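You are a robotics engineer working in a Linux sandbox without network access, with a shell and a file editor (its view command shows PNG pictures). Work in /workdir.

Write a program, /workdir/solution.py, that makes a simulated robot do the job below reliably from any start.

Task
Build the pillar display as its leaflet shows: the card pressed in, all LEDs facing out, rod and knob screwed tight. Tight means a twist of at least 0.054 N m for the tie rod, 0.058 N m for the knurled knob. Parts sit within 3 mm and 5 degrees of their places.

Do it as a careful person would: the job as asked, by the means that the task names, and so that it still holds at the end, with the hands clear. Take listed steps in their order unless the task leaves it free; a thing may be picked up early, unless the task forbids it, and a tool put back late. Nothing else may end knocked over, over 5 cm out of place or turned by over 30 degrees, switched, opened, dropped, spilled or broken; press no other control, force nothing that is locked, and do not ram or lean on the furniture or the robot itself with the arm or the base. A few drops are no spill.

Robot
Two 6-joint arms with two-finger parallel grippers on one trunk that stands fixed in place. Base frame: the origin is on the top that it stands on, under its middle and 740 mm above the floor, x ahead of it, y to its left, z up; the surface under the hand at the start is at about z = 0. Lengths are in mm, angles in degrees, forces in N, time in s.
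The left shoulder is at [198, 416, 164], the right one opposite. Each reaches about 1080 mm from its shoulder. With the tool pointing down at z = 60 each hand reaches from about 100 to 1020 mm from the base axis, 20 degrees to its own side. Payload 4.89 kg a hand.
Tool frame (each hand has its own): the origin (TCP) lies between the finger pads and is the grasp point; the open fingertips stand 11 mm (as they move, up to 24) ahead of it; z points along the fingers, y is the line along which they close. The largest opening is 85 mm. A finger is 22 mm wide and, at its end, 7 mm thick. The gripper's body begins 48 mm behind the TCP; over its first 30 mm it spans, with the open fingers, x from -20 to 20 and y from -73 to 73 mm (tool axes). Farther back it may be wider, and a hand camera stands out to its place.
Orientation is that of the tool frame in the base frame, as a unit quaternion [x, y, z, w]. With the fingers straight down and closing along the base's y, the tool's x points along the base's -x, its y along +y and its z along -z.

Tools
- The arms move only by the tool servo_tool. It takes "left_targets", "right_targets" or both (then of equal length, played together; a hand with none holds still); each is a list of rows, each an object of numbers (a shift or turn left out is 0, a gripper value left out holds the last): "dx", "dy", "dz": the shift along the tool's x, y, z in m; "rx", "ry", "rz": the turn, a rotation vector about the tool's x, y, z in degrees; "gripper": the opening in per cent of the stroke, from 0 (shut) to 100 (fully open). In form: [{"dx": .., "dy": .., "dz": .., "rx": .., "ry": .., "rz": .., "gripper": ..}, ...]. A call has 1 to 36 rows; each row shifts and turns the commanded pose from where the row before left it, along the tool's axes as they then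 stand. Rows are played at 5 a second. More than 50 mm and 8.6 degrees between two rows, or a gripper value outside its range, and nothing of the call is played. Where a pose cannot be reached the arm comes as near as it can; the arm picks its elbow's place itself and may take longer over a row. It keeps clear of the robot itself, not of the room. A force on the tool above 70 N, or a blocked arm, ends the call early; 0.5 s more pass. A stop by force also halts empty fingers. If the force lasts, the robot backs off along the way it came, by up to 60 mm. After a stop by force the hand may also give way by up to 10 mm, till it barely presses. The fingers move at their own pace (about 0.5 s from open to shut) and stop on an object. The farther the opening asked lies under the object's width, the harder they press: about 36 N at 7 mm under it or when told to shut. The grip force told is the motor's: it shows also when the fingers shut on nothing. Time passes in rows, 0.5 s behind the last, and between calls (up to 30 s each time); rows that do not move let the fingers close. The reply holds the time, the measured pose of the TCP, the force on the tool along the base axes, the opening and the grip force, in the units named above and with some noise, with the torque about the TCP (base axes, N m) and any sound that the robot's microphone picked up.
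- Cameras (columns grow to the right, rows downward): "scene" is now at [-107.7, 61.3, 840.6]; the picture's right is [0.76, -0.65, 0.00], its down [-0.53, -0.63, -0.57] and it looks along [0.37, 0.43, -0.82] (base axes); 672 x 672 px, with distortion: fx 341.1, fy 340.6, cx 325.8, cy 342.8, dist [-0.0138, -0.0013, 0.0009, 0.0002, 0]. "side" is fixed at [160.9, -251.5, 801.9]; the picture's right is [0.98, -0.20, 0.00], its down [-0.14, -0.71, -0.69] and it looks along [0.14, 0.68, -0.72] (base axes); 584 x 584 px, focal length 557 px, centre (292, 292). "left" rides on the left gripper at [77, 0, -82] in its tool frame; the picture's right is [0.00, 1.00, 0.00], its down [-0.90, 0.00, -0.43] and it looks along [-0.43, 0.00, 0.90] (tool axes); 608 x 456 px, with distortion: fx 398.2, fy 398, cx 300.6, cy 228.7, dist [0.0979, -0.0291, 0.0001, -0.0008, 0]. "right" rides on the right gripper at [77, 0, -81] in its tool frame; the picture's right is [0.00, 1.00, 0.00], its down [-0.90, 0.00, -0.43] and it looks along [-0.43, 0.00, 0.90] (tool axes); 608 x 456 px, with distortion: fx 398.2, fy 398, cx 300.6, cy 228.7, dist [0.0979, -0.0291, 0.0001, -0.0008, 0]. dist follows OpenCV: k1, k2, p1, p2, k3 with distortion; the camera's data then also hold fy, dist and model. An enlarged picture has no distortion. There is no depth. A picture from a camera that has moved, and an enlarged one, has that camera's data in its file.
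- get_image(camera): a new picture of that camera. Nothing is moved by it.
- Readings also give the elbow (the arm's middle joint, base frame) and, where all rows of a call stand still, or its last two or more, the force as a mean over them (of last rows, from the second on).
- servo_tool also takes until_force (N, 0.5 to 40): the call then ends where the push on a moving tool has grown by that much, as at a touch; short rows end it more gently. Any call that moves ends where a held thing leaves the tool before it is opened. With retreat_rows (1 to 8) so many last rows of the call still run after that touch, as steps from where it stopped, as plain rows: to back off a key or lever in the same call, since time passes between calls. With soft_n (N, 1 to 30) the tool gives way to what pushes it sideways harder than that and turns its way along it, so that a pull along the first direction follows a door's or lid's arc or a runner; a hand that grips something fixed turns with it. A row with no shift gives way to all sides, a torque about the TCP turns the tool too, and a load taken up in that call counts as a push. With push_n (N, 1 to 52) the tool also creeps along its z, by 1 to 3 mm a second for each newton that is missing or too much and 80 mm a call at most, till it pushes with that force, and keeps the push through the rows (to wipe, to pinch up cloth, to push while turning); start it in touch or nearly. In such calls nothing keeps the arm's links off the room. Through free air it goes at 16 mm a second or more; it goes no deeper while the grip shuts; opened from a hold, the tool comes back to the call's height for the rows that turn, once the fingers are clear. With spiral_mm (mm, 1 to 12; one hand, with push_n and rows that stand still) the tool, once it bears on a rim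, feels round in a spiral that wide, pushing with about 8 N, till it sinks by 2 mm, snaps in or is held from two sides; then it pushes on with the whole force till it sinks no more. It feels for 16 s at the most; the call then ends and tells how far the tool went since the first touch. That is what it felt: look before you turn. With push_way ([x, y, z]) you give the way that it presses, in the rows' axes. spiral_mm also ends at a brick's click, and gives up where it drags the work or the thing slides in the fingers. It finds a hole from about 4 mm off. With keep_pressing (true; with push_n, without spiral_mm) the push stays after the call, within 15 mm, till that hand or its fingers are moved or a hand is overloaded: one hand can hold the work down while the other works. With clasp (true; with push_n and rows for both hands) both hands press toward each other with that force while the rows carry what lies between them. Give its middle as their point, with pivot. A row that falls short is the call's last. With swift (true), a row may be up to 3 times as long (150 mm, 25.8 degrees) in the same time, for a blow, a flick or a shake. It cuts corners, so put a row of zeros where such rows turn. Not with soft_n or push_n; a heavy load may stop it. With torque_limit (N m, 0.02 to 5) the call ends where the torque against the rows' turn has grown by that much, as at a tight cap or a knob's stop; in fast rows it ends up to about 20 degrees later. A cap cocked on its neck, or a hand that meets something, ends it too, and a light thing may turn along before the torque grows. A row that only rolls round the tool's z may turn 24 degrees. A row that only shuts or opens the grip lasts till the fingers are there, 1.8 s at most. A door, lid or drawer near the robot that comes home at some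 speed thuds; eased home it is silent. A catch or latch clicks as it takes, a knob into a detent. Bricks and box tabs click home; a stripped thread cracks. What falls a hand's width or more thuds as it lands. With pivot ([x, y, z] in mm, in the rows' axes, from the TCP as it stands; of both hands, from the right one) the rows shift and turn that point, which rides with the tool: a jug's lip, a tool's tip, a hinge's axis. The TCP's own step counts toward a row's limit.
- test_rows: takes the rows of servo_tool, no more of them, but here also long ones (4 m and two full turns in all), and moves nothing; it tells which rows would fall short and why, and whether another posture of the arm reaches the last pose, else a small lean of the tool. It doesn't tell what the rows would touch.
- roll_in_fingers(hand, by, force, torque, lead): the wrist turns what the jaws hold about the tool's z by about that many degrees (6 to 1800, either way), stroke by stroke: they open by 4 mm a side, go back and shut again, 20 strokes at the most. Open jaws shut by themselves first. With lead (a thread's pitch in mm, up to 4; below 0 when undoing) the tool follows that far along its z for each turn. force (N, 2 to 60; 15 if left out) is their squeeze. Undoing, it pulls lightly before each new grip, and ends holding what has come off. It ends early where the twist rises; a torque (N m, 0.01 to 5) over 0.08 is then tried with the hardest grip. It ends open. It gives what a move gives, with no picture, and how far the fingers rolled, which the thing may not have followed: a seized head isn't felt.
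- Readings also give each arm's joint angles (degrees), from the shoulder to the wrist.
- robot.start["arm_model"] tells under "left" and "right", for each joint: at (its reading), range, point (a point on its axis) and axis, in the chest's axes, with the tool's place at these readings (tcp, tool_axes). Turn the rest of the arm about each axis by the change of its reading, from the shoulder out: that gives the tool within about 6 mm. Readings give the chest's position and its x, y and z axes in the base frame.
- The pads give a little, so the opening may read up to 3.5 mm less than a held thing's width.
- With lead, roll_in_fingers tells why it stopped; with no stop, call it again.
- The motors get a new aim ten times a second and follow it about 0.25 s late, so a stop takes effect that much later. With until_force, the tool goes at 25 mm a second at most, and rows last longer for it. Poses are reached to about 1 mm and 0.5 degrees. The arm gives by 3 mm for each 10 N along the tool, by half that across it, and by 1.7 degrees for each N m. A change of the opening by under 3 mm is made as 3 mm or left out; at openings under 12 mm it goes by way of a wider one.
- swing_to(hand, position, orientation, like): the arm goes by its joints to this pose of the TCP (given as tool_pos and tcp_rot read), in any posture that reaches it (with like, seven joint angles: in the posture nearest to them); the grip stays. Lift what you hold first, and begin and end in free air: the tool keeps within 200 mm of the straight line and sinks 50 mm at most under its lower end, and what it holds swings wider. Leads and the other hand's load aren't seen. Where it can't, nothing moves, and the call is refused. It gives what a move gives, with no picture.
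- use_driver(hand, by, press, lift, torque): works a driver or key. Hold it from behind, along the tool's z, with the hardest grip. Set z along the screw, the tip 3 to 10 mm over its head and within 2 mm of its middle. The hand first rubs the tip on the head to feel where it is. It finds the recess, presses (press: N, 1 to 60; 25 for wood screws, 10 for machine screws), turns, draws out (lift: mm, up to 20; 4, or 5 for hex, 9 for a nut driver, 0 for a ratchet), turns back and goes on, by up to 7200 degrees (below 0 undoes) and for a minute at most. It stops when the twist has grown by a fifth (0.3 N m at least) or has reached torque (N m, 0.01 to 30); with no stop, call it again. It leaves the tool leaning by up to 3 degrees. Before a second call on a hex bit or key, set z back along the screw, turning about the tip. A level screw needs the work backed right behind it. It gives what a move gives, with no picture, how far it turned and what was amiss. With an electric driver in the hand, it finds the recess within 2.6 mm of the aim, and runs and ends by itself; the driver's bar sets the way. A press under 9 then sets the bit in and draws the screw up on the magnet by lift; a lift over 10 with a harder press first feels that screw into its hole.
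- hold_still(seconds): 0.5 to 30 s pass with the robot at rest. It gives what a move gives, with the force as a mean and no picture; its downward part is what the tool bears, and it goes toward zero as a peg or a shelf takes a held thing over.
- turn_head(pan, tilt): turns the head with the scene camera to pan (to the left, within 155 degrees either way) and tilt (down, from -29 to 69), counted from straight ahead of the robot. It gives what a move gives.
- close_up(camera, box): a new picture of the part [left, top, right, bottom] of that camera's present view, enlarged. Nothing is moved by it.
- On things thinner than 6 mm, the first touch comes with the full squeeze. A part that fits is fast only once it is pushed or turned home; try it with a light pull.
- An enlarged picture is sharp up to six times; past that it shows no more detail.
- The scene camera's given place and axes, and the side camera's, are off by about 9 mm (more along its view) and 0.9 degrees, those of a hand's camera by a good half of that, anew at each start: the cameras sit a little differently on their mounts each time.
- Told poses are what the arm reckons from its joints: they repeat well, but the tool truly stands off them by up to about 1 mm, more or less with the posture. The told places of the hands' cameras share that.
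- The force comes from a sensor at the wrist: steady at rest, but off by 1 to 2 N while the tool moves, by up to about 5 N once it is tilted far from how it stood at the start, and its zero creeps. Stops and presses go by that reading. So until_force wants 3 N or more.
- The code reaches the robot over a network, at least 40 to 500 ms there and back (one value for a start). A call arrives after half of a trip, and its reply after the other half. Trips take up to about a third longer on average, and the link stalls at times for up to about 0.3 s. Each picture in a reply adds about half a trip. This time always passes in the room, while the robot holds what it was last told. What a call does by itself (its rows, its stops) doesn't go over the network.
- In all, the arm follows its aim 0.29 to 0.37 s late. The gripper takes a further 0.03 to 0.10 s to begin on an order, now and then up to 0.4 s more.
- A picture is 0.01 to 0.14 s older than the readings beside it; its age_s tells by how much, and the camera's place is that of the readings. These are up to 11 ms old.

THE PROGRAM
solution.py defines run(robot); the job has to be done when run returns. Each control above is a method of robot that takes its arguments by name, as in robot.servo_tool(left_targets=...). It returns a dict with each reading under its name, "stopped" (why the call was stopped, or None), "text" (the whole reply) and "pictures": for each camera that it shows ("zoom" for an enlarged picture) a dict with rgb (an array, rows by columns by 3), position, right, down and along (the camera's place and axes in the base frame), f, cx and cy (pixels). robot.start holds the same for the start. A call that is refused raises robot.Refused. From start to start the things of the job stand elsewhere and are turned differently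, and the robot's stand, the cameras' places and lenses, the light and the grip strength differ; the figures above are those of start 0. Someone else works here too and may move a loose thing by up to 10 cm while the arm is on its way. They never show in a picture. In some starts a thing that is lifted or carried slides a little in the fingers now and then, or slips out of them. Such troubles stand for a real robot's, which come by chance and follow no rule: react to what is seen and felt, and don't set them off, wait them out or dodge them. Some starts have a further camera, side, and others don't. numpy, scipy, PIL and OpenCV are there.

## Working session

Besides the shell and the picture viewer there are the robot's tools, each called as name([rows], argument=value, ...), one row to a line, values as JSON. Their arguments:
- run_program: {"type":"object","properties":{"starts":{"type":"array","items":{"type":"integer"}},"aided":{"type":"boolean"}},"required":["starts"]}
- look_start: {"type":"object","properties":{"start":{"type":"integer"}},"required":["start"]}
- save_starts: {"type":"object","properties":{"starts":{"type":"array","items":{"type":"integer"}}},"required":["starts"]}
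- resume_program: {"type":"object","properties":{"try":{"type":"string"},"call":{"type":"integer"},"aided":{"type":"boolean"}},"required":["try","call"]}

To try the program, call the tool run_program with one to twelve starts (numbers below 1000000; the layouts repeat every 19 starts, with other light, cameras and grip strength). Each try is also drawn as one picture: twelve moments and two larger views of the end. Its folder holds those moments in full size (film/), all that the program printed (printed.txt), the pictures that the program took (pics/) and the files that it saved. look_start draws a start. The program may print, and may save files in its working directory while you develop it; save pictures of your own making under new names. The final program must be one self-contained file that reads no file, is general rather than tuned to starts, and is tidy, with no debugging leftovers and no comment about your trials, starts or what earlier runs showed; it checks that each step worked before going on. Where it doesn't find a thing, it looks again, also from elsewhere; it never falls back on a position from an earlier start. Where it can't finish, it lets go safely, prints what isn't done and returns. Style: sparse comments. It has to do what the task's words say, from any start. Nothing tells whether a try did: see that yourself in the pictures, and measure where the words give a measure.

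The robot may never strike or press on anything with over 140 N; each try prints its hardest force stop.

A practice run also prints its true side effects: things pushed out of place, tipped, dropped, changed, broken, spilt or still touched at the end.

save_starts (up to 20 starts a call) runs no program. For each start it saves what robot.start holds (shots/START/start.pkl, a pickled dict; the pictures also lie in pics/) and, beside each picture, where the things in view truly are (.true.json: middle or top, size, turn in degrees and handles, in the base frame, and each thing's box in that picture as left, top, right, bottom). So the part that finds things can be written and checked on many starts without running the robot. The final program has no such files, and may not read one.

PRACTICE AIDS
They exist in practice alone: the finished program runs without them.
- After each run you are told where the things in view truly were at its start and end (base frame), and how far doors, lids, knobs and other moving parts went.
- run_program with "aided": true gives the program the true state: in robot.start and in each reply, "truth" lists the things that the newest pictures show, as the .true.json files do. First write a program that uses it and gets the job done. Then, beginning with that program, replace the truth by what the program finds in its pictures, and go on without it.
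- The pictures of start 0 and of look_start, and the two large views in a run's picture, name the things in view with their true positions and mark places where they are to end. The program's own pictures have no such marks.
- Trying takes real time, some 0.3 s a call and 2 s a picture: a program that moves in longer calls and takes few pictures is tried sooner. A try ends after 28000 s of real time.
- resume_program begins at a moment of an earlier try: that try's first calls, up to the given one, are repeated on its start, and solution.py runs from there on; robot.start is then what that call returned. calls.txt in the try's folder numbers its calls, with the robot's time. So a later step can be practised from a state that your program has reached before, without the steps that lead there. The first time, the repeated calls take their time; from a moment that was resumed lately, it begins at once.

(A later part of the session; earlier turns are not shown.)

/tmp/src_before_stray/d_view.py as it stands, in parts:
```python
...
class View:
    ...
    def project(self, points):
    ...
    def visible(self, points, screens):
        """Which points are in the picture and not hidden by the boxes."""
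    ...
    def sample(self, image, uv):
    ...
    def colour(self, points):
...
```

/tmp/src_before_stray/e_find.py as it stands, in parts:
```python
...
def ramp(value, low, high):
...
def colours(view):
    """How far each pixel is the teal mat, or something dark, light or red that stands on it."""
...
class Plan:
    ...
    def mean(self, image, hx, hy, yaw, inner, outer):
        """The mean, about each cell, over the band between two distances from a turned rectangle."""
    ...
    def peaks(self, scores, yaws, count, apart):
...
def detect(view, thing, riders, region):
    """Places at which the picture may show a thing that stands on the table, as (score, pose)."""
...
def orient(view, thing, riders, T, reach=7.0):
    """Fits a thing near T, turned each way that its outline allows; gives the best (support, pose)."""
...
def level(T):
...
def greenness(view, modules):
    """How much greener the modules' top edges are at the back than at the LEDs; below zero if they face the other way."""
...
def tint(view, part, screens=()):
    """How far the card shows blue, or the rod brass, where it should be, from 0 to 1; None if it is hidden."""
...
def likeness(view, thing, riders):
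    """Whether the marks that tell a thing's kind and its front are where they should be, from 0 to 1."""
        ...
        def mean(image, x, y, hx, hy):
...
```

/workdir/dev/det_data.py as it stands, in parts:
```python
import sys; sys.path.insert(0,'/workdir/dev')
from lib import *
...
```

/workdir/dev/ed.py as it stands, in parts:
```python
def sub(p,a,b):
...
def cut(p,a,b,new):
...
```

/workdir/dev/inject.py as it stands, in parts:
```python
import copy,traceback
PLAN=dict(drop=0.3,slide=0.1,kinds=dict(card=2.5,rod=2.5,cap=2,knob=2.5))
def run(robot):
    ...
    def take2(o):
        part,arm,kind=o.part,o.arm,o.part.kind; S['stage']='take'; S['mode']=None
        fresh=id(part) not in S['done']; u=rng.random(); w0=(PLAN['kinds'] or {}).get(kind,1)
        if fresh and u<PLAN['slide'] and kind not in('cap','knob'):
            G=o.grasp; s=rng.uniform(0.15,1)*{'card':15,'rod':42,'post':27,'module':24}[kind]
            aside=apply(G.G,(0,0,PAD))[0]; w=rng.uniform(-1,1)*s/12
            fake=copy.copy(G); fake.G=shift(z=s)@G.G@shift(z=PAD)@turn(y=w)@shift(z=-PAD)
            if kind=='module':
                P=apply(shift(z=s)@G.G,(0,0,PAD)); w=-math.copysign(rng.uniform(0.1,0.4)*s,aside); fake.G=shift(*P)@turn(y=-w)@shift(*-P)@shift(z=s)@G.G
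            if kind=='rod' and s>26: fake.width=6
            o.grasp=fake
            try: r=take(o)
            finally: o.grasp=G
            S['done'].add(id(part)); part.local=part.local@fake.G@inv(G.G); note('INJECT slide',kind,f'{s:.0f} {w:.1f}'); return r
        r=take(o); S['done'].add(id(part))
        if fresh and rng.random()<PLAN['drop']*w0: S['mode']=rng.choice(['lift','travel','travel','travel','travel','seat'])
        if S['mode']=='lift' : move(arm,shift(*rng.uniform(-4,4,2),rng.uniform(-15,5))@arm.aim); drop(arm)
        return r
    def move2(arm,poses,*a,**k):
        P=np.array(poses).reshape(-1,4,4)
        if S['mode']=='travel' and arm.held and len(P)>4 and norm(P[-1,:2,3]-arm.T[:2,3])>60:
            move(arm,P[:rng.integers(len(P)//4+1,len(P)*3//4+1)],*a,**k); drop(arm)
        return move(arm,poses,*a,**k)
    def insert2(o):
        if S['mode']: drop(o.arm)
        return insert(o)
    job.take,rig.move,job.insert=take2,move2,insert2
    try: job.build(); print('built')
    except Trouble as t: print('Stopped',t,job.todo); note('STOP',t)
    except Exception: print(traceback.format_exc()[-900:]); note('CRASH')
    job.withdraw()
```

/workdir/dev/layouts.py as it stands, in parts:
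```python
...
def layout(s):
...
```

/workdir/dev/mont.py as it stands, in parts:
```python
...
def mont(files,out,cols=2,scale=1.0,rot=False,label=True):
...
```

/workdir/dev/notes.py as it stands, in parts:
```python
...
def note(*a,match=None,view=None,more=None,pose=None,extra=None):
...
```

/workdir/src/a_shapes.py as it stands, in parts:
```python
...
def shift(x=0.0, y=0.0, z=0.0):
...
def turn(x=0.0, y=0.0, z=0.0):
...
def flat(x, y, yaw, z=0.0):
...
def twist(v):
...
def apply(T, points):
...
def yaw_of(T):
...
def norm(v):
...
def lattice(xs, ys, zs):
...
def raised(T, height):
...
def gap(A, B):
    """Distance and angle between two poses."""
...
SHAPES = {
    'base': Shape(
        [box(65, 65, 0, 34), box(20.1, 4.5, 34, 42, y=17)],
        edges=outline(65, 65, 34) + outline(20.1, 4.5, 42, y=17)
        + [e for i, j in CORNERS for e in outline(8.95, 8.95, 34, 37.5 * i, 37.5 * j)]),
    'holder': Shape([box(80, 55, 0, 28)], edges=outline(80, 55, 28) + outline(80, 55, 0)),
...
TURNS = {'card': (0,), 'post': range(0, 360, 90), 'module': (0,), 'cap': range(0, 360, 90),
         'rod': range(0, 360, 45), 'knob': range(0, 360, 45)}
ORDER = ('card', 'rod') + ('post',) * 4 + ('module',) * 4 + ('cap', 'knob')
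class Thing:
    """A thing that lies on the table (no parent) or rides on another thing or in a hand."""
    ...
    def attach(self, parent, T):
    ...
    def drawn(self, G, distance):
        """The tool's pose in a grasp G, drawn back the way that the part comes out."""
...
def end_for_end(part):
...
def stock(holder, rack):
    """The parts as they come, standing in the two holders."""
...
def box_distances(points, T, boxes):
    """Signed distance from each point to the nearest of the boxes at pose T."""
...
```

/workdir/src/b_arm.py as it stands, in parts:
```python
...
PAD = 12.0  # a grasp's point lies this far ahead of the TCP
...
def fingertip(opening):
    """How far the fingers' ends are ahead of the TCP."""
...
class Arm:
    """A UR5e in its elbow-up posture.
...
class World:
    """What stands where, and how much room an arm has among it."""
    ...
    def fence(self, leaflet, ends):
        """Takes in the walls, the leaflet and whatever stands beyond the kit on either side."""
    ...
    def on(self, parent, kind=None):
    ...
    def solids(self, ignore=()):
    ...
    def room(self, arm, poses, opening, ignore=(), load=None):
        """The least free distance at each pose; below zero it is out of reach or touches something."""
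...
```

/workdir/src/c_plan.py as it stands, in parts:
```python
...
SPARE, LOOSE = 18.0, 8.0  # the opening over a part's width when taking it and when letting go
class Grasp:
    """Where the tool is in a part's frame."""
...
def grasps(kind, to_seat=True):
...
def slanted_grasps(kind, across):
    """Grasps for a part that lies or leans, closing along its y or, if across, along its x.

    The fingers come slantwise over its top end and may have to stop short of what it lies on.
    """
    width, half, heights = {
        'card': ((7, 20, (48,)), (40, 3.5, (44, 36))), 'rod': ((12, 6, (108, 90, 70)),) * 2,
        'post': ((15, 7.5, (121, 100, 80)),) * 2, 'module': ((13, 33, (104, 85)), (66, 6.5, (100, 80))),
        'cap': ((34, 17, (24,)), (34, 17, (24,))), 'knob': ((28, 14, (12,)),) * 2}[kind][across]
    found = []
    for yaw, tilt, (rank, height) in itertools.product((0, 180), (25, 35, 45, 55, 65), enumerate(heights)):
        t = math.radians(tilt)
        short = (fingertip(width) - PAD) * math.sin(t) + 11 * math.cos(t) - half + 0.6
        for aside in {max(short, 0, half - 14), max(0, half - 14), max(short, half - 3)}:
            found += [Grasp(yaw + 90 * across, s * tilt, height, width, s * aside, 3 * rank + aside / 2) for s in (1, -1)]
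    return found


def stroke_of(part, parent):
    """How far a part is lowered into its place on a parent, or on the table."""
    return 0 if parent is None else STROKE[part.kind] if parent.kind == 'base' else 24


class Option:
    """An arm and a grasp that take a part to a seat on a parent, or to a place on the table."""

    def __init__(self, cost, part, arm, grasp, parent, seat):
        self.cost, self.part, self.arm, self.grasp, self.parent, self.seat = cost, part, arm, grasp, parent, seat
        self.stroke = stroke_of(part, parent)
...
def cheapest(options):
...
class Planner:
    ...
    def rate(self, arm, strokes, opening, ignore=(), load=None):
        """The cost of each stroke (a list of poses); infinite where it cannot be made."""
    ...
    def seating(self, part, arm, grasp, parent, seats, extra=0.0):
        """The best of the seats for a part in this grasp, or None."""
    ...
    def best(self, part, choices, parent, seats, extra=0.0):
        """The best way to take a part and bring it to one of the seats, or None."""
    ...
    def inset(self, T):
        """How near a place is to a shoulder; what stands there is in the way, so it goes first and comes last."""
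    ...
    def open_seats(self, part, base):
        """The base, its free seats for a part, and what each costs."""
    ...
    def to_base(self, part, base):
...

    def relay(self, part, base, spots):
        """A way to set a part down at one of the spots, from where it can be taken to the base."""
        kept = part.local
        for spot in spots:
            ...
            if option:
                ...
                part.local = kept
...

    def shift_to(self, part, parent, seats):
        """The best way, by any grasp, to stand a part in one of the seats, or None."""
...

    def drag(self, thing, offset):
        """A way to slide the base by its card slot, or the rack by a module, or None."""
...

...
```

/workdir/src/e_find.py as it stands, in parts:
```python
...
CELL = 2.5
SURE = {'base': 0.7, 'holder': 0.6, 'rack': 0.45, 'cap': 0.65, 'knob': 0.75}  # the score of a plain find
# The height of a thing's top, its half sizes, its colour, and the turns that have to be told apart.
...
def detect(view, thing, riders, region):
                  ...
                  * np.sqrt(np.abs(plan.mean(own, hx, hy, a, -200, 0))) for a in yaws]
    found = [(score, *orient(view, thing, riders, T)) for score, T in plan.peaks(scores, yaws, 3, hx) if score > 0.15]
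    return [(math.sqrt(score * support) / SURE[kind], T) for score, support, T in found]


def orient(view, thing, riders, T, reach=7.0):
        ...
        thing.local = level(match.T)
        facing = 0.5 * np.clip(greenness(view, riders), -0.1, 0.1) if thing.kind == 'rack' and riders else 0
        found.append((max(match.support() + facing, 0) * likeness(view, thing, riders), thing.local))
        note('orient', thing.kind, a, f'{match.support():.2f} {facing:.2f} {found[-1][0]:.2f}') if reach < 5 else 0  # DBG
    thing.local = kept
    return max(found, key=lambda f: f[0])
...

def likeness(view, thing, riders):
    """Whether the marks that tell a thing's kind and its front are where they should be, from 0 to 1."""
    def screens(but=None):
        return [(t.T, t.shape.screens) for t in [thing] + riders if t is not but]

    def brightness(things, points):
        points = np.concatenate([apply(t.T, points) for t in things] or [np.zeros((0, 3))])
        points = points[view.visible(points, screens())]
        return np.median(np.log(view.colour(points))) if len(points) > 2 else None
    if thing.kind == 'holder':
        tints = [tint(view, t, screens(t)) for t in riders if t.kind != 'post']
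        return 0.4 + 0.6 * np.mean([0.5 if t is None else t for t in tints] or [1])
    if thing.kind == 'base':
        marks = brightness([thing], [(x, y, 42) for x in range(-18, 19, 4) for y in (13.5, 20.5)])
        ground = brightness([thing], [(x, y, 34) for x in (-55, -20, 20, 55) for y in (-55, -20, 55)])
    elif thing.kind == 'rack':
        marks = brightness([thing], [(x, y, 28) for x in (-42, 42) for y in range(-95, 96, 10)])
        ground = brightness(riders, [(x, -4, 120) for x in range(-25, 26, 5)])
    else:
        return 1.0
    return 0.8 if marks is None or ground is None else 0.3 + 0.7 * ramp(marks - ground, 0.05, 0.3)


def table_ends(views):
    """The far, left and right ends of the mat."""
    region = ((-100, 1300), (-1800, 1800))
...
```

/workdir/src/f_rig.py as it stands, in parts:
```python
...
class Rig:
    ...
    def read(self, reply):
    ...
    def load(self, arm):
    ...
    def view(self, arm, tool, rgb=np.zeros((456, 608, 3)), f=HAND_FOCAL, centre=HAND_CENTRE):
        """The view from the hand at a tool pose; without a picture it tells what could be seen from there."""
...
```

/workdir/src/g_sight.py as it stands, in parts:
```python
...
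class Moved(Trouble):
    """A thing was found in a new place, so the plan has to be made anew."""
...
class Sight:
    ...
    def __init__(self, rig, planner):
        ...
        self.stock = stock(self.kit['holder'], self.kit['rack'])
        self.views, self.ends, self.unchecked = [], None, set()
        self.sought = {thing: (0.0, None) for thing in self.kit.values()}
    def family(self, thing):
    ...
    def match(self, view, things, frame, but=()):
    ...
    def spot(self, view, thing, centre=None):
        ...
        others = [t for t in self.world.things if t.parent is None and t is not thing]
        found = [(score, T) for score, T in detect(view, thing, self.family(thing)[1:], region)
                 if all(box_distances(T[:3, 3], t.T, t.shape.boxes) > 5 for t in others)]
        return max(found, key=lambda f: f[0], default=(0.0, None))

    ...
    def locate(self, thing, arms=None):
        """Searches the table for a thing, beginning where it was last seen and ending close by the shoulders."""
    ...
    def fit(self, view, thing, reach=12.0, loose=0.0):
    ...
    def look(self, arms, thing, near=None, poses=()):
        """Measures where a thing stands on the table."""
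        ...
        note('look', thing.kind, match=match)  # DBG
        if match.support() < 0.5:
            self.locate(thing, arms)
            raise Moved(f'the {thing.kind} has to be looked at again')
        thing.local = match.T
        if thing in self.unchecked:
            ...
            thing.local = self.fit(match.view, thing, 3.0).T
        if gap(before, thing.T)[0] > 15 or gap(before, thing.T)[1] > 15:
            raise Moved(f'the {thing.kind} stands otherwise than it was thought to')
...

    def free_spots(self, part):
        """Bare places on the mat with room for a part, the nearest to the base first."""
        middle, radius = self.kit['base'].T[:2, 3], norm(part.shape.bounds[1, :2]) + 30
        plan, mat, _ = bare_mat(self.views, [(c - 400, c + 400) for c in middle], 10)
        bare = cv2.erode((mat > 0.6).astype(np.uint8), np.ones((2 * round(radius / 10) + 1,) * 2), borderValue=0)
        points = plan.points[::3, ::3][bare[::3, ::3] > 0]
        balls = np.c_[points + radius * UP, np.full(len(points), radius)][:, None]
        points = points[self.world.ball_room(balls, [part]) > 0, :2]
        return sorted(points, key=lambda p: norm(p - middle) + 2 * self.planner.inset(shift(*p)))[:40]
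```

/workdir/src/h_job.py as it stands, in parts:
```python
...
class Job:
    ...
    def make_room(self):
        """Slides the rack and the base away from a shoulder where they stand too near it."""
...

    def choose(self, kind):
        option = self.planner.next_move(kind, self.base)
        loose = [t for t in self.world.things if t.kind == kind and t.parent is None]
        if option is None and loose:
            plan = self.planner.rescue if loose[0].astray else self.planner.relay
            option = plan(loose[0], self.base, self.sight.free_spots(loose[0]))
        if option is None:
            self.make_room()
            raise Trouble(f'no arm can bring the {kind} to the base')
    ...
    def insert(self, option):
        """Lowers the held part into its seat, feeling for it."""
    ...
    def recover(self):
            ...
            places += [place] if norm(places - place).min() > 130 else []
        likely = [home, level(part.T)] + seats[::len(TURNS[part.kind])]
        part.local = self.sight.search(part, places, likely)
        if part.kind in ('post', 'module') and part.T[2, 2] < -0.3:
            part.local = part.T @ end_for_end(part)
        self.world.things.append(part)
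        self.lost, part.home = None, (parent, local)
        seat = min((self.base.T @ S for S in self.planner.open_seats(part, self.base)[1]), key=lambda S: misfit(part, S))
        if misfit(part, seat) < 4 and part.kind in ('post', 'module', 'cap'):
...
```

```bash
cd /workdir && cat dev/ed.py && cat > /tmp/e1.py <<'E'
import sys; sys.path.insert(0,'/workdir/dev')
from ed import *
sub('e',"'rack': 0.45,","'rack': 0.42,")
sub('e',"plan.peaks(scores, yaws, 3, hx) if score > 0.15]","plan.peaks(scores, yaws, 5, hx) if score > 0.12]")
sub('e',"""        facing = 0.5 * np.clip(greenness(view, riders), -0.1, 0.1) if thing.kind == 'rack' and riders else 0
        found.append((max(match.support() + facing, 0) * likeness(view, thing, riders), thing.local))
        note('orient', thing.kind, a, f'{match.support():.2f} {facing:.2f} {found[-1][0]:.2f}') if reach < 5 else 0  # DBG
""","""        support = match.support()
        if thing.kind == 'rack' and riders:
            support = max(support + 0.5 * np.clip(greenness(view, riders), -0.1, 0.1), 0)
            support *= 0.3 + 0.7 * ramp(min(match.support(module) for module in riders), 0.1, 0.35)
        found.append((support * likeness(view, thing, riders), thing.local))
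        note('orient', thing.kind, a, f'{match.support():.2f} {found[-1][0]:.2f}') if reach < 5 else 0  # DBG
""")
sub('g',"self.views, self.ends, self.unchecked = [], None, set()","self.views, self.ends, self.unchecked, self.refuted = [], None, set(), []")
sub('g',"""        found = [(score, T) for score, T in detect(view, thing, self.family(thing)[1:], region)
                 if all(box_distances(T[:3, 3], t.T, t.shape.boxes) > 5 for t in others)]
""","""        found = [(score * 0.85 ** sum(t is thing and gap(T, at)[0] < 15 for t, at in self.refuted), T)
                 for score, T in detect(view, thing, self.family(thing)[1:], region)
                 if all(box_distances(T[:3, 3], t.T, t.shape.boxes) > 5 for t in others)]
""")
sub('g',"""        if match.support() < 0.5:
            self.locate(thing, arms)
""","""        if match.support() < 0.5:
            self.refuted.append((thing, before))
            self.locate(thing, arms)
""")
E
python3 /tmp/e1.py && python3 dev/det2.py rack holder | cut -c1-110
```

```text
def sub(p,a,b):
    p={'e':'e_'}.get(p,p)
    p='/workdir/src/'+[f for f in __import__('os').listdir('/workdir/src') if f.startswith(p)][0]
    s=open(p).read(); assert s.count(a)==1,(p,s.count(a),a); open(p,'w').write(s.replace(a,b))
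def cut(p,a,b,new):
    p={'e':'e_'}.get(p,p)
    p='/workdir/src/'+[f for f in __import__('os').listdir('/workdir/src') if f.startswith(p)][0]
    s=open(p).read(); assert s.count(a)==1,(p,s.count(a),a); i=s.index(a); j=len(s) if b is None else s.index(b,i+1); open(p,'w').write(s[:i]+new+s[j:])
56 r[1.04|0.50] h[0.99|0.49]  17s
55 r[1.30|0.52] h[1.13 0.79 0.63|0.61(7, 19, 179)]  17s
54 r[0.81|0.69(7, 321, 78)] h[1.06 0.94 0.41|0.49]  30s
49 r[1.22 1.11|0.65(7, 560, 12)] h[0.85|0.56]  15s
48 r[0.98|0.48] h[0.91|0.50]  15s
44 r[1.39|0.53] h[0.79|0.63(5, 899, 116)]  13s
52 r[|0.48] h[|0.58]  13s
51 r[1.35|0.59] h[0.98 0.70|0.54]  13s
47 r[1.17|0.36] h[1.07|0.56]  14s
45 r[1.23|0.54] h[1.13|0.55]  14s
43 r[|0.69(7, 400, 89)] h[1.20|0.52]  14s
42 r[1.25|0.43] h[|0.56]  13s
41 r[1.14|0.41] h[1.00 0.44|0.59]  14s
40 r[|0.83(7, 352, 84)] h[|0.53]  14s
39 r[1.25|0.79(7, 331, 89)] h[|0.61(7, 784, 21)]  14s
38 r[1.26|0.46] h[|0.57]  12s
9 r[1.43|0.48] h[1.14|0.56]  13s
15 r[1.20|0.68(2, 364, 76)] h[0.96 0.86|0.55]  13s
12 r[1.21 0.95|0.46] h[0.79|0.63(5, 911, 85)]  13s
8 r[0.93|0.62(7, 413, 80)] h[0.79 0.75|0.55]  13s
```

```bash
cd /workdir && cat > /tmp/e1.py <<'E'
import sys; sys.path.insert(0,'/workdir/dev')
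from ed import *
cut('e',"def likeness(view, thing, riders):","def table_ends",'''def likeness(view, thing, riders):
    """Whether the marks that tell a thing's kind and its front are where they should be, from 0 to 1."""
    def screens(but=None):
        return [(t.T, t.shape.screens) for t in [thing] + riders if t is not but]

    def seen(things, points):
        points = np.concatenate([apply(t.T, points) for t in things])
        return points[view.visible(points, screens())]
    if thing.kind == 'holder':
        tints = [tint(view, t, screens(t)) for t in riders if t.kind != 'post']
        return 0.4 + 0.6 * np.mean([0.5 if t is None else t for t in tints] or [1])
    if thing.kind == 'base':
        slot = seen([thing], lattice(range(-18, 19, 4), (13.5, 20.5), (42,)))
        top = seen([thing], lattice((-55, -20, 20, 55), (-55, -20, 55), (34,)))
        if min(len(slot), len(top)) < 3:
            return 0.8
        return 0.3 + 0.7 * ramp(np.median(np.log(view.colour(slot))) - np.median(np.log(view.colour(top))), 0.05, 0.3)
    if thing.kind == 'rack' and riders:
        faces = seen(riders, lattice((-22, 0, 22), (-6.5, 6.5), (40, 60, 80, 100, 112)))
        own = np.maximum(colours(view)['dark'], colours(view)['green']).astype(np.float32)
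        return 0.3 + 0.7 * ramp(view.sample(own, view.project(faces)).mean(), 0.15, 0.4) if len(faces) else 0.8
    return 1.0


''')
E
python3 /tmp/e1.py && python3 dev/det2.py rack | cut -c1-110 | tr '\n' ';'
```

```text
56 r[1.04|0.40]  7s;55 r[1.30|0.44]  8s;54 r[0.81|0.53]  13s;49 r[1.22 1.11|0.45]  7s;48 r[0.98|0.38]  7s;44 r[1.39|0.43]  8s;52 r[|0.48]  8s;51 r[1.35|0.59]  8s;47 r[1.17|0.36]  9s;45 r[1.23|0.54]  8s;43 r[|0.70(7, 400, 89)]  9s;42 r[1.24|0.43]  9s;41 r[1.14|0.41]  9s;40 r[|0.52]  9s;39 r[1.25|0.54]  9s;38 r[1.26|0.40]  7s;9 r[1.43|0.48]  9s;15 r[1.20|0.66(6, 50, 0)]  9s;12 r[1.21 0.95|0.48]  9s;8 r[0.93|0.57]  9s;
```

```bash
cd /workdir && grep " orient " runs/03[2-6]*/log.txt | python3 -c "
import sys,collections
d=collections.defaultdict(list)
for l in sys.stdin:
    w=l.split(); d[(w[0],w[2])].append(float(w[-1]))
o=collections.defaultdict(list)
for (r,k),v in d.items(): o[k].append(sorted(v)[::-1][:2])
for k,v in o.items(): print(k,sorted(v)[:8])
"; cat dev/plan_test.py
```

```text
rack [[0.65, 0.46], [0.67, 0.45], [0.69, 0.44], [0.7, 0.4], [0.7, 0.43], [0.71, 0.44], [0.71, 0.5], [0.72, 0.41]]
holder [[0.5, 0.2], [0.52, 0.2], [0.55, 0.18], [0.59, 0.24], [0.62, 0.18], [0.62, 0.18], [0.63, 0.24], [0.66, 0.2]]
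base [[0.85, 0.31], [0.87, 0.21], [0.89, 0.23], [0.93, 0.34], [0.96, 0.26], [0.97, 0.25], [0.97, 0.25]]
cap [[0.76], [0.79], [0.85], [0.85], [0.86], [0.86], [0.86], [0.86]]
knob [[0.54], [0.57], [0.61], [0.62], [0.65]]
import sys,time,pickle; sys.path.insert(0,'/workdir/dev')
from layouts import *
exec(''.join(open(f'/workdir/src/{n}.py').read() for n in ('a_shapes','b_arm','c_plan')))
np.set_printoptions(precision=0,suppress=True)
def setup(s):
    L=layout(s); st=pickle.load(open(f'/workdir/shots/{s}/start.pkl','rb'))
    arms=[Arm('left',(60,420)),Arm('right',(60,-420))]
    for a in arms:
        a.T=shift(*st[a.name+'_tool_pos']); a.T[:3,:3]=Rotation.from_quat(st[a.name+'_tcp_rot']).as_matrix()
    w=World(arms); th={k:Thing(k,flat(*L[k])) for k in ('base','holder','rack','cap','knob')}
    w.things=list(th.values())+stock(th['holder'],th['rack'])
    lx,ly,lyaw=L['leaflet']; w.fence(flat(lx,ly,lyaw+90)@shift(-97),(lx+120,L['holder'][1]+320,-1200))
    return w,th
if __name__=='__main__':
  for s in map(int,sys.argv[1:]):
    w,th=setup(s); p=Planner(w); t0=time.time(); out=[]; base=th['base']
    r,b=p.make_room(base,th['rack'],ORDER); t1=time.time()
    th['rack'].local=shift(*r)@th['rack'].local; base.local=shift(*b)@base.local
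    for kind in ORDER:
        o=p.next_move(kind,base)
        if o is None:
            out.append(kind[0].upper()+'---'); continue
        o.part.attach(base,o.target); o.arm.calibrated=True; o.arm.T=o.target@o.grasp.G
        out.append(f"{kind[0]}{o.arm.name[0].upper()}{o.cost:.0f}/{math.degrees(math.acos(-o.grasp.G[2,2])):.0f}")
    print(s,f'{t1-t0:.0f}s {time.time()-t1:.0f}s',r,b,' '.join(out),flush=True)
```

```bash
cd /workdir && cat > /tmp/e1.py <<'E'
import sys; sys.path.insert(0,'/workdir/dev')
from ed import *
cut('g',"        if match.support() < 0.5:\n            self.refuted","        if gap(before, thing.T)[0] > 15",'''        good = match.support() > 0.45
        if good and thing in self.unchecked:
            support, thing.local = orient(match.view, thing, self.family(thing)[1:], level(match.T), 2.0)
            match, good = self.fit(match.view, thing, 3.0), support > 0.33
        if not good:
            self.refuted.append((thing, before))
            self.locate(thing, arms)
            raise Moved(f'the {thing.kind} has to be looked at again')
        thing.local = match.T
        self.unchecked.discard(thing)
''')
E
python3 /tmp/e1.py && cat > dev/resc.py <<'E'
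import sys; sys.path.insert(0,'/workdir/dev')
from lib import *
from plan_test import layout
def setup(s):
    L=layout(s); st=pickle.load(open(f'/workdir/shots/{s}/start.pkl','rb'))
    arms=[Arm('left',(60,420)),Arm('right',(60,-420))]
    for a in arms:
        a.T=shift(*st[a.name+'_tool_pos']); a.T[:3,:3]=Rotation.from_quat(st[a.name+'_tcp_rot']).as_matrix(); a.calibrated=True
    w=World(arms); th={k:Thing(k,flat(*L[k])) for k in ('base','holder','rack','cap','knob')}
    w.things=list(th.values())+stock(th['holder'],th['rack'])
    lx,ly,lyaw=L['leaflet']; w.fence(flat(lx,ly,lyaw+90)@shift(-97),(lx+120,L['holder'][1]+320,-1200))
    return w,th
if __name__=='__main__':
  for s,pose in ((11,[322.7,604.1,39.0,-21.9,118.2,-113.9]),(17,[358.8,177.5,3.7,87.5,25.9,25.8]),(18,[442.1,589.9,3.7,-17.0,-117.2,118.4])):
    w,th=setup(s); p=Planner(w); card=[t for t in w.things if t.kind=='card'][0]; card.attach(None,twist(np.array(pose))); card.views=[1]
    print(s,card.T[:3,2],card.T[:3,1])
    for across in (0,1):
        ch=slanted_grasps('card',across)
        for arm in w.arms:
            a=p.rate(arm,[[card.drawn(g.G,h) for h in (0,25,32)] for g in ch],min(ch[0].width+SPARE,85),[card])
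            b=p.rate(arm,[[card.drawn(g.G,1)] for g in ch],ch[0].width,[card])
            c=[p.seating(card,arm,g,th['holder'],[card.home[1]]) is not None for g in ch]
            print(across,arm.name,len(ch),(a<np.inf).sum(),(b<np.inf).sum(),sum(c),((a+b<np.inf)&c).sum())
            if across:
              for g in ch:
                T=card.T@g.G
                if T[2,2]<-0.3 and arm.name=='left' and s==17: print('   ',np.round(T[2,2],2),T[2,3].round(1),w.room(arm,T,58,[card]).round(1),w.room(arm,raised(T,1),40,[card]).round(1))
E
python3 dev/resc.py
```

```text
11 [ 0. -1. -0.] [-0.  0. -1.]
0 left 40 0 0 8 0
0 right 40 0 0 0 0
1 left 80 12 12 7 0
1 right 80 0 0 0 0
17 [ 1. -1. -0.] [ 0. -0.  1.]
0 left 40 0 0 18 0
0 right 40 0 0 16 0
1 left 80 0 0 1 0
    -0.42 8.6 [-7.] [-7.]
    -0.42 20.1 [-7.] [-7.]
    -0.42 8.6 [-6.] [-6.]
    -0.42 20.1 [-6.] [-6.]
    -0.57 10.4 [-28.] [-27.]
    -0.57 22.5 [-16.] [-15.]
    -0.57 10.4 [-28.] [-27.]
    -0.57 22.5 [-16.] [-15.]
    -0.7 12.0 [-12.] [-13.]
    -0.7 24.3 [-12.] [-13.]
    -0.7 12.0 [-13.] [-13.]
    -0.7 24.3 [-13.] [-13.]
    -0.82 13.3 [-13.] [-13.]
    -0.82 25.3 [-13.] [-13.]
    -0.82 13.4 [-13.] [-13.]
    -0.82 25.4 [-13.] [-13.]
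    -0.9 14.4 [-13.] [-13.]
    -0.9 25.6 [-13.] [-13.]
    -0.9 14.4 [-12.] [-10.]
    -0.9 25.7 [-12.] [-10.]
    -0.42 8.6 [-20.] [-20.]
    -0.42 20.1 [-12.] [-12.]
    -0.42 8.6 [-19.] [-20.]
    -0.42 20.1 [-13.] [-13.]
    -0.57 10.4 [-16.] [-17.]
    -0.57 22.5 [-13.] [-13.]
    -0.57 10.4 [-16.] [-16.]
    -0.57 22.5 [-13.] [-13.]
    -0.7 12.0 [-12.] [-13.]
    -0.7 24.3 [-12.] [-13.]
    -0.7 12.0 [-13.] [-13.]
    -0.7 24.3 [-13.] [-13.]
    -0.82 13.3 [-13.] [-13.]
    -0.82 25.3 [-13.] [-13.]
    -0.82 13.4 [-13.] [-13.]
    -0.82 25.4 [-13.] [-13.]
    -0.9 14.4 [-13.] [-13.]
    -0.9 25.6 [-13.] [-13.]
    -0.9 14.4 [-12.] [-10.]
    -0.9 25.7 [-12.] [-10.]
1 right 80 0 0 1 0
18 [-0. -1.  0.] [-0. -0. -1.]
0 left 40 0 0 12 0
0 right 40 0 0 0 0
1 left 80 5 5 2 0
1 right 80 0 0 0 0
```

```bash
cd /workdir && python3 - <<'E'
import glob,sys
sys.path.insert(0,'dev')
from mont import mont
fs=[glob.glob(f'runs/036_start{s}/dbg/{n:03d}_*.jpg')[0] for s,n in ((49,21),(55,14),(56,13),(56,11))]
mont(fs,'/tmp/a.png',2,1.0)
E
python3 - <<'E'
import json,glob
for s in (0,3,7):
  for f in glob.glob(f'/workdir/shots/{s}/pics/*scene.true.json'):
    for t in json.load(open(f))['things']:
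        if t['name'] in('player card','pillar base','knurled knob'): print(t)
E
```

```text
{'name': 'pillar base', 'centre': [269.0, 458.0, 21.0], 'size': [130.0, 130.0, 42.0], 'yaw': 47.0, 'tilt': 0, 'foot_top_z': [0.0, 42.0], 'box': [332, 346, 362, 371]}
{'name': 'player card', 'centre': [365.0, 615.0, 34.0], 'size': [40.0, 7.0, 59.0], 'yaw': -74.0, 'tilt': 1, 'foot_top_z': [4.0, 63.0]}
{'name': 'knurled knob', 'centre': [321.0, 165.0, 9.0], 'size': [28.0, 28.0, 17.0], 'yaw': -33.0, 'tilt': 0, 'foot_top_z': [0.0, 17.0], 'box': [420, 404, 432, 416]}
{'name': 'pillar base', 'centre': [235.0, 230.0, 21.0], 'size': [130.0, 130.0, 42.0], 'yaw': 69.0, 'tilt': 0, 'foot_top_z': [0.0, 42.0], 'box': [265, 337, 319, 396]}
{'name': 'player card', 'centre': [456.0, 272.0, 34.0], 'size': [40.0, 7.0, 59.0], 'yaw': -92.0, 'tilt': 1, 'foot_top_z': [4.0, 63.0], 'box': [291, 294, 304, 304]}
{'name': 'knurled knob', 'centre': [361.0, -285.0, 9.0], 'size': [28.0, 28.0, 17.0], 'yaw': 105.0, 'tilt': 0, 'foot_top_z': [0.0, 17.0], 'box': [461, 368, 473, 379]}
{'name': 'pillar base', 'centre': [418.0, -95.0, 21.0], 'size': [130.0, 130.0, 42.0], 'yaw': 78.0, 'tilt': 0, 'foot_top_z': [0.0, 42.0], 'box': [307, 267, 355, 312]}
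{'name': 'player card', 'centre': [379.0, 129.0, 34.0], 'size': [40.0, 7.0, 59.0], 'yaw': -76.0, 'tilt': 1, 'foot_top_z': [4.0, 63.0], 'box': [247, 297, 264, 310]}
{'name': 'knurled knob', 'centre': [181.0, -73.0, 9.0], 'size': [28.0, 28.0, 17.0], 'yaw': 85.0, 'tilt': 0, 'foot_top_z': [0.0, 17.0], 'box': [330, 359, 341, 371]}
```

View /tmp/a.png

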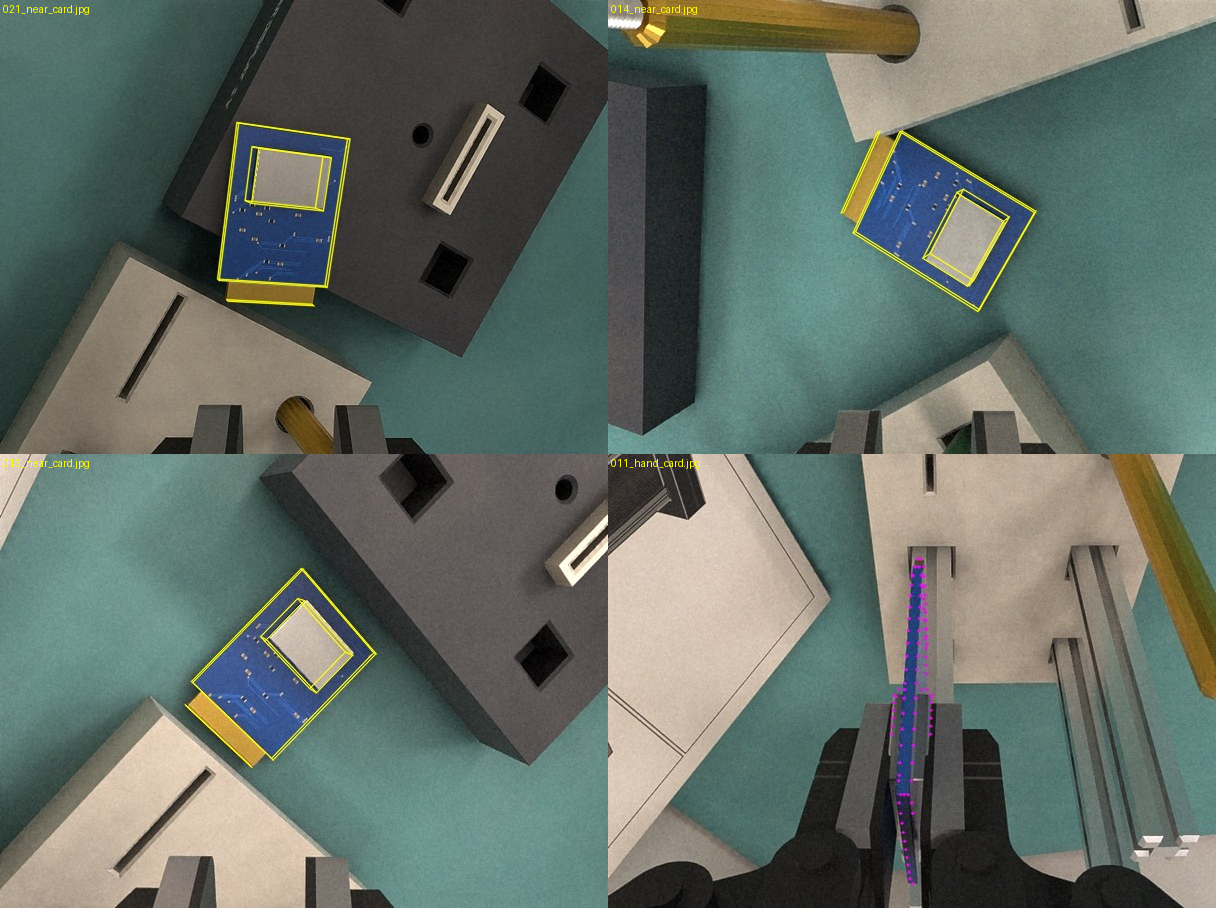

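```bash
cd /workdir && cat > /tmp/e1.py <<'E'
import sys; sys.path.insert(0,'/workdir/dev')
from ed import *
cut('c',"    found = []\n    for yaw, tilt, (rank, height)","def stroke_of",'''    found = []
    for yaw, tilt, (rank, height) in itertools.product((0, 180), (25, 35, 45, 55, 65, 78, 90), enumerate(heights)):
        cos, sin = turn(z=tilt)[:2, 0]
        short, over = (fingertip(width) - PAD) * sin + 11 * cos - half + 0.6, SHAPES[kind].height - height
        if over * cos > 55 and over * sin < 45:
            continue
        for aside, s in itertools.product({max(short, 0, half - 14), max(0, half - 14), max(short, half - 3)}, (1, -1)):
            found.append(Grasp(yaw + 90 * across, s * tilt, height, width, s * aside, 3 * rank + aside / 2))
    return found


def lying(part):
    """The poses in which a part lies flat on the table, with its middle over the origin."""
    low, high = part.shape.bounds
    return [shift(z=high[1]) @ turn(x=90) @ turn(z=a) @ shift(z=-high[2] / 2)
            for a in range(0, 360, 90 if high[0] == high[1] else 180)]


''')
cut('c',"    def relay(self, part, base, spots):","    def drag(",'''    def shift_to(self, part, parent, seats, extra=0.0):
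        """The best way, by any grasp, to put a part in one of the seats, or None."""
        sets = [grasps(part.kind, False)] if part.upright else []
        sets += [slanted_grasps(part.kind, across) for across in (0, 1) if part.astray]
        return cheapest(self.best(part, choices, parent, seats, extra) for choices in sets)

    def relay(self, part, spots, onward, rests=(np.eye(4),)):
        """A way to set a part down at one of the spots, from where onward finds a way on."""
        kept = part.local
        for spot in spots:
            seats = [flat(*spot, a) @ rest for a in range(0, 360, 45) for rest in rests]
            while seats and (option := self.shift_to(part, None, seats)):
                part.local = option.seat
                good, part.local = onward(), kept
                if good:
                    return option
                seats = [S for S in seats if S is not option.seat]

    def rescue(self, part, base, spots):
        """A way to bring a stray part, turned round if need be, to the base, to its holder or upright onto the table."""
        kept, kind, (parent, seat) = part.local, part.kind, part.home
        ways = [kept] + [kept @ turn(z=180)] * (kind == 'card')
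        ways += [kept @ end_for_end(part)] * (kind in ('post', 'module') and kept[2, 2] < 0.5)
        for part.local in ways:
            option = (kind in ('card', 'post') and self.shift_to(part, *self.open_seats(part, base))
                      or parent and self.shift_to(part, parent, [seat @ turn(z=a) for a in TURNS[kind]])
                      or kind not in ('card', 'rod') and self.relay(part, spots, lambda: self.to_base(part, base)))
            if option:
                return option
        part.local = kept

''')
cut('h',"        loose = [t for t in self.world.things if t.kind == kind and t.parent is None]","        if option is None:\n            self.make_room()",'''        loose = [t for t in self.world.things if t.kind == kind and t.parent is None]
        if option is None and loose:
            option = self.detour(loose[0])
''')
sub('h',"    def choose(self, kind):",'''    def detour(self, part):
        """A first move for a part on the table that cannot go to the base as it is."""
        planner, spots = self.planner, self.sight.free_spots(part)
        if not part.astray:
            return planner.relay(part, spots, lambda: planner.to_base(part, self.base))
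        return planner.rescue(part, self.base, spots) or part.kind != 'cap' and planner.relay(
            part, self.sight.free_spots(part, part.shape.height / 2), lambda: planner.rescue(part, self.base, spots[:4]),
            lying(part)) or None

    def choose(self, kind):''')
sub('g',"""    def free_spots(self, part):
        \"\"\"Bare places on the mat with room for a part, the nearest to the base first.\"\"\"
        middle, radius = self.kit['base'].T[:2, 3], norm(part.shape.bounds[1, :2]) + 30
""","""    def free_spots(self, part, length=0.0):
        \"\"\"Bare places on the mat with room for a part, the nearest to the base first.\"\"\"
        middle, radius = self.kit['base'].T[:2, 3], max(norm(part.shape.bounds[1, :2]) + 30, length + 15)
""")
sub('h',"""            part.local = part.T @ end_for_end(part)
""","""            part.local = part.T @ end_for_end(part)
        if part.shape.rounds:
            part.local = part.T @ turn(z=math.degrees(math.atan2(-part.T[2, 0], part.T[2, 1])))
""")
sub('h',"likely = [home, level(part.T)] +","likely = [home, part.T, level(part.T)] +")
E
python3 /tmp/e1.py && cat > dev/resc2.py <<'E'
from resc import *
class S:
    def __init__(s,w,th,p): s.w,s.th,s.p=w,th,p
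    def free_spots(s,part,length=0.0):
        middle, radius = s.th['base'].T[:2, 3], max(norm(part.shape.bounds[1, :2]) + 30, length + 15)
        pts=lattice(np.arange(150,600,30),np.arange(middle[1]-400,middle[1]+400,30),(0,))
        ok=np.min([box_distances(pts+(0,0,5),T,b) for T,b in s.w.solids([part])],0)>radius+10
        pts=pts[ok][:,:2]
        return sorted(pts,key=lambda p:norm(p-middle)+2*s.p.inset(shift(*p)))[:40]
rng=np.random.default_rng(int(sys.argv[1]))
for kind in sys.argv[2:]:
  out=[]
  for n in range(14):
    s=int(rng.integers(19)); w,th=setup(s); p=Planner(w); base=th['base']
    for k in ORDER[:ORDER.index(kind)]:
        t=[t for t in w.things if t.kind==k and t.parent is not base][0]; t.attach(base,base.T@p.open_seats(t,base)[1][0])
    part=[t for t in w.things if t.kind==kind][0]; part.home=(part.parent,part.local); src=part.T[:2,3]
    for _ in range(1000):
        f=rng.random(); xy=src*f+(1-f)*base.T[:2,3]+rng.normal(0,60,2); T=flat(*xy,rng.uniform(0,360))@lying(part)[rng.integers(2)*len(lying(part))//2]
        P=apply(T,lattice(*np.linspace(*part.shape.bounds,5).T))
        if min(box_distances(P,A,b).min() for A,b in w.solids([part]))>1 and min(norm(xy-a.foot[:2]) for a in w.arms)>130: break
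    part.attach(None,T); part.views=[1]
    job=Job.__new__(Job); job.planner=p; job.sight=S(w,th,p); job.base=base; t0=time.time()
    o=job.detour(part)
    d=min(box_distances(P,A,b).min() for A,b in w.solids([part]))
    out.append(f"{'NONE' if o is None else o.parent.kind if o.parent else 'stand' if o.seat[2,2]>.5 else 'lay'}({d:.0f},{time.time()-t0:.0f}s)")
  print(kind,*out,flush=True)
E
(python3 dev/resc2.py 1 card rod knob > /tmp/1.txt 2>&1 & python3 dev/resc2.py 2 post module > /tmp/2.txt 2>&1; wait); cat /tmp/1.txt /tmp/2.txt
```

```text
Still running in the background as job /tmp/bash_jobs.1000/194dc15eb715 (pid 7403).
```

```bash
cat /tmp/1.txt /tmp/2.txt; kill -- -$(cat /tmp/bash_jobs.1000/194dc15eb715/pid)
```

```text
card lay(29,3s) lay(22,3s) base(6,0s) NONE(22,14s) base(8,0s) NONE(7,21s) lay(12,4s) base(18,1s) holder(73,1s) base(20,2s) base(7,1s) NONE(6,4s) base(16,1s) base(20,0s)
rod holder(11,0s) lay(22,1s) NONE(3,5s) NONE(6,14s) holder(1,1s) holder(9,0s) NONE(6,5s) holder(14,1s) holder(1,1s) holder(22,1s) lay(8,1s) holder(54,0s) lay(10,2s) holder(4,1s)
Traceback (most recent call last):
  File "/workdir/dev/resc2.py", line 24, in <module>
    o=job.detour(part)
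  File "src", line 1979, in detour
  File "src", line 621, in rescue
TypeError: can't multiply sequence by non-int of type 'numpy.bool'
```

```bash
cd /workdir && cat > /tmp/e1.py <<'E'
import sys; sys.path.insert(0,'/workdir/dev')
from ed import *
sub('c',"""        'cap': ((34, 17, (24,)), (34, 17, (24,))), 'knob': ((28, 14, (12,)),) * 2}[kind][across]""","""        'cap': ((34, 17, (30,)),) * 2, 'knob': ((28, 14, (19, 9)),) * 2}[kind][across]""")
sub('c',"""        ways += [kept @ end_for_end(part)] * (kind in ('post', 'module') and kept[2, 2] < 0.5)
""","""        ways += [kept @ end_for_end(part)] if kind in ('post', 'module') and kept[2, 2] < 0.5 else []
""")
s=open('dev/resc2.py').read()
s=s.replace("""    out.append(f"{'NONE'""","""    if o is None:
        picks=[(p.rate(a,[[part.drawn(g.G,h) for h in (0,25,32)] for g in ch],min(ch[0].width+sp,85),[part])<np.inf).sum() for sp in (18,8) for a in w.arms for ch in [slanted_grasps(kind,1)]]
        print('  ',kind,s,xy.round(),round(yaw_of(T)),picks,len(job.sight.free_spots(part,part.shape.height/2)),flush=True)
    out.append(f"{'NONE'""").replace("[:40]","[:40:3]")
open('dev/resc2.py','w').write(s)
E
python3 /tmp/e1.py; (timeout 500 python3 dev/resc2.py 1 card rod knob > /tmp/1.txt 2>&1 & timeout 500 python3 dev/resc2.py 2 post module > /tmp/2.txt 2>&1; wait); cat /tmp/1.txt /tmp/2.txt
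```

```text
   card 4 [350. 192.] -10 [np.int64(0), np.int64(0), np.int64(10), np.int64(10)] 14
   card 5 [239. -24.] -77 [np.int64(0), np.int64(0), np.int64(0), np.int64(0)] 14
   card 10 [197. 419.] 91 [np.int64(0), np.int64(0), np.int64(0), np.int64(0)] 14
card lay(29,2s) lay(22,3s) base(6,0s) NONE(22,6s) base(8,0s) NONE(7,9s) lay(12,4s) base(18,1s) holder(73,1s) base(20,1s) base(7,0s) NONE(6,2s) base(16,1s) base(20,0s)
   rod 10 [336. 609.] 120 [np.int64(0), np.int64(0), np.int64(0), np.int64(0)] 12
   rod 0 [302. 559.] 79 [np.int64(0), np.int64(0), np.int64(0), np.int64(0)] 12
   rod 6 [265. 635.] 14 [np.int64(0), np.int64(0), np.int64(0), np.int64(0)] 14
rod holder(11,0s) lay(22,1s) NONE(3,2s) NONE(6,5s) holder(1,1s) holder(9,0s) NONE(6,2s) holder(14,0s) holder(1,1s) holder(22,1s) lay(8,1s) holder(54,0s) lay(10,2s) holder(4,1s)
   knob 17 [132. -76.] 106 [np.int64(0), np.int64(0), np.int64(0), np.int64(0)] 14
   knob 13 [482.  13.] 98 [np.int64(0), np.int64(0), np.int64(0), np.int64(0)] 14
   knob 1 [ 50. -32.] -176 [np.int64(0), np.int64(0), np.int64(0), np.int64(0)] 14
   knob 2 [ 272. -121.] 48 [np.int64(0), np.int64(0), np.int64(0), np.int64(0)] 14
knob NONE(64,5s) stand(74,0s) lay(54,10s) NONE(13,15s) stand(35,0s) stand(41,1s) lay(10,65s) stand(96,1s) stand(20,1s) NONE(127,4s) stand(37,1s) stand(94,1s) lay(136,16s) NONE(2,22s)
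   post 15 [170. 631.] 138 [np.int64(0), np.int64(0), np.int64(0), np.int64(0)] 9
   post 11 [214. 744.] -156 [np.int64(0), np.int64(0), np.int64(0), np.int64(0)] 14
   post 15 [325. 542.] -11 [np.int64(0), np.int64(0), np.int64(0), np.int64(0)] 9
   post 9 [314.  67.] 43 [np.int64(0), np.int64(0), np.int64(0), np.int64(0)] 14
   post 11 [171. 534.] 6 [np.int64(0), np.int64(0), np.int64(0), np.int64(0)] 14
   post 8 [215. 833.] -167 [np.int64(0), np.int64(0), np.int64(0), np.int64(0)] 8
post NONE(7,5s) base(20,1s) base(55,0s) NONE(16,7s) NONE(9,11s) base(15,3s) base(9,13s) NONE(12,32s) NONE(42,8s) base(54,1s) base(8,1s) NONE(46,5s) base(22,1s) base(16,1s)
   module 11 [170. 545.] -173 [np.int64(0), np.int64(0), np.int64(0), np.int64(0)] 14
module stand(10,1s) lay(5,20s) rack(38,1s) stand(36,10s) stand(24,2s) rack(33,0s) stand(8,10s) NONE(24,8s) stand(5,1s) stand(9,6s) lay(6,14s) stand(12,1s) stand(5,2s) stand(14,7s)
```

```bash
cd /workdir && cat > /tmp/e1.py <<'E'
import sys; sys.path.insert(0,'/workdir/dev')
from ed import *
sub('c',"(108, 90, 70)","(108, 90, 70, 45)")
sub('c',"(121, 100, 80)","(121, 100, 80, 60, 35)")
sub('c',"(100, 80))","(100, 80, 60, 40))")
sub('g',"""        return sorted(points, key=lambda p: norm(p - middle) + 2 * self.planner.inset(shift(*p)))[:40]""",
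"""        spots = []
        for point in sorted(points, key=lambda p: norm(p - middle) + 2 * self.planner.inset(shift(*p))):
            spots += [point] if all(norm(point - spot) > 50 for spot in spots) else []
        return spots[:16]""")
sub('g',"points = plan.points[::3, ::3][bare[::3, ::3] > 0]","points = plan.points[::2, ::2][bare[::2, ::2] > 0]")
s=open('dev/inject.py').read()
s=s.replace("PLAN=dict(drop=0.3,slide=0.1,kinds=dict(card=2.5,rod=2.5,cap=2,knob=2.5))","PLAN=dict(drop=0.2,slide=0.0,kinds=dict(card=2.5,rod=2.5,cap=2,knob=4),mover=0.15)")
s=s.replace("['lift','travel','travel','travel','travel','seat']","['travel']")
s=s.replace("    job.take,rig.move,job.insert=","""    look=job.sight.look
    def look2(arms,thing,*a,**k):
        if thing not in job.sight.unchecked and (thing.kind,) not in S['done'] and rng.random()<PLAN['mover']:
            S['done'].add((thing.kind,)); d=rng.uniform(25,100)*turn(z=rng.uniform(0,360))[:2,0]; w=rng.uniform(-25,25)
            thing.local=shift(*d)@thing.local@turn(z=w); note('INJECT mover',thing.kind,d.round(),round(w))
        return look(arms,thing,*a,**k)
    job.sight.look=look2
    job.take,rig.move,job.insert=""")
open('dev/inject.py','w').write(s)
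E
python3 /tmp/e1.py; cat dev/build.py; python3 dev/build.py dev/inject.py
```

```text
import sys,glob
s=''.join(open(p).read() for p in sorted(glob.glob('/workdir/src/*.py')))
if sys.argv[1:]==['final']: s=''.join(l for l in s.splitlines(True) if not l.rstrip().endswith('# DBG'))
else:
    s+='\n\n'+open('/workdir/dev/notes.py').read()
    for t in sys.argv[1:]: s+='\n\n'+open(t).read()
open('/workdir/solution.py','w').write(s)
compile(s,'solution.py','exec'); print(len(s.splitlines()),'lines')
2354 lines
```

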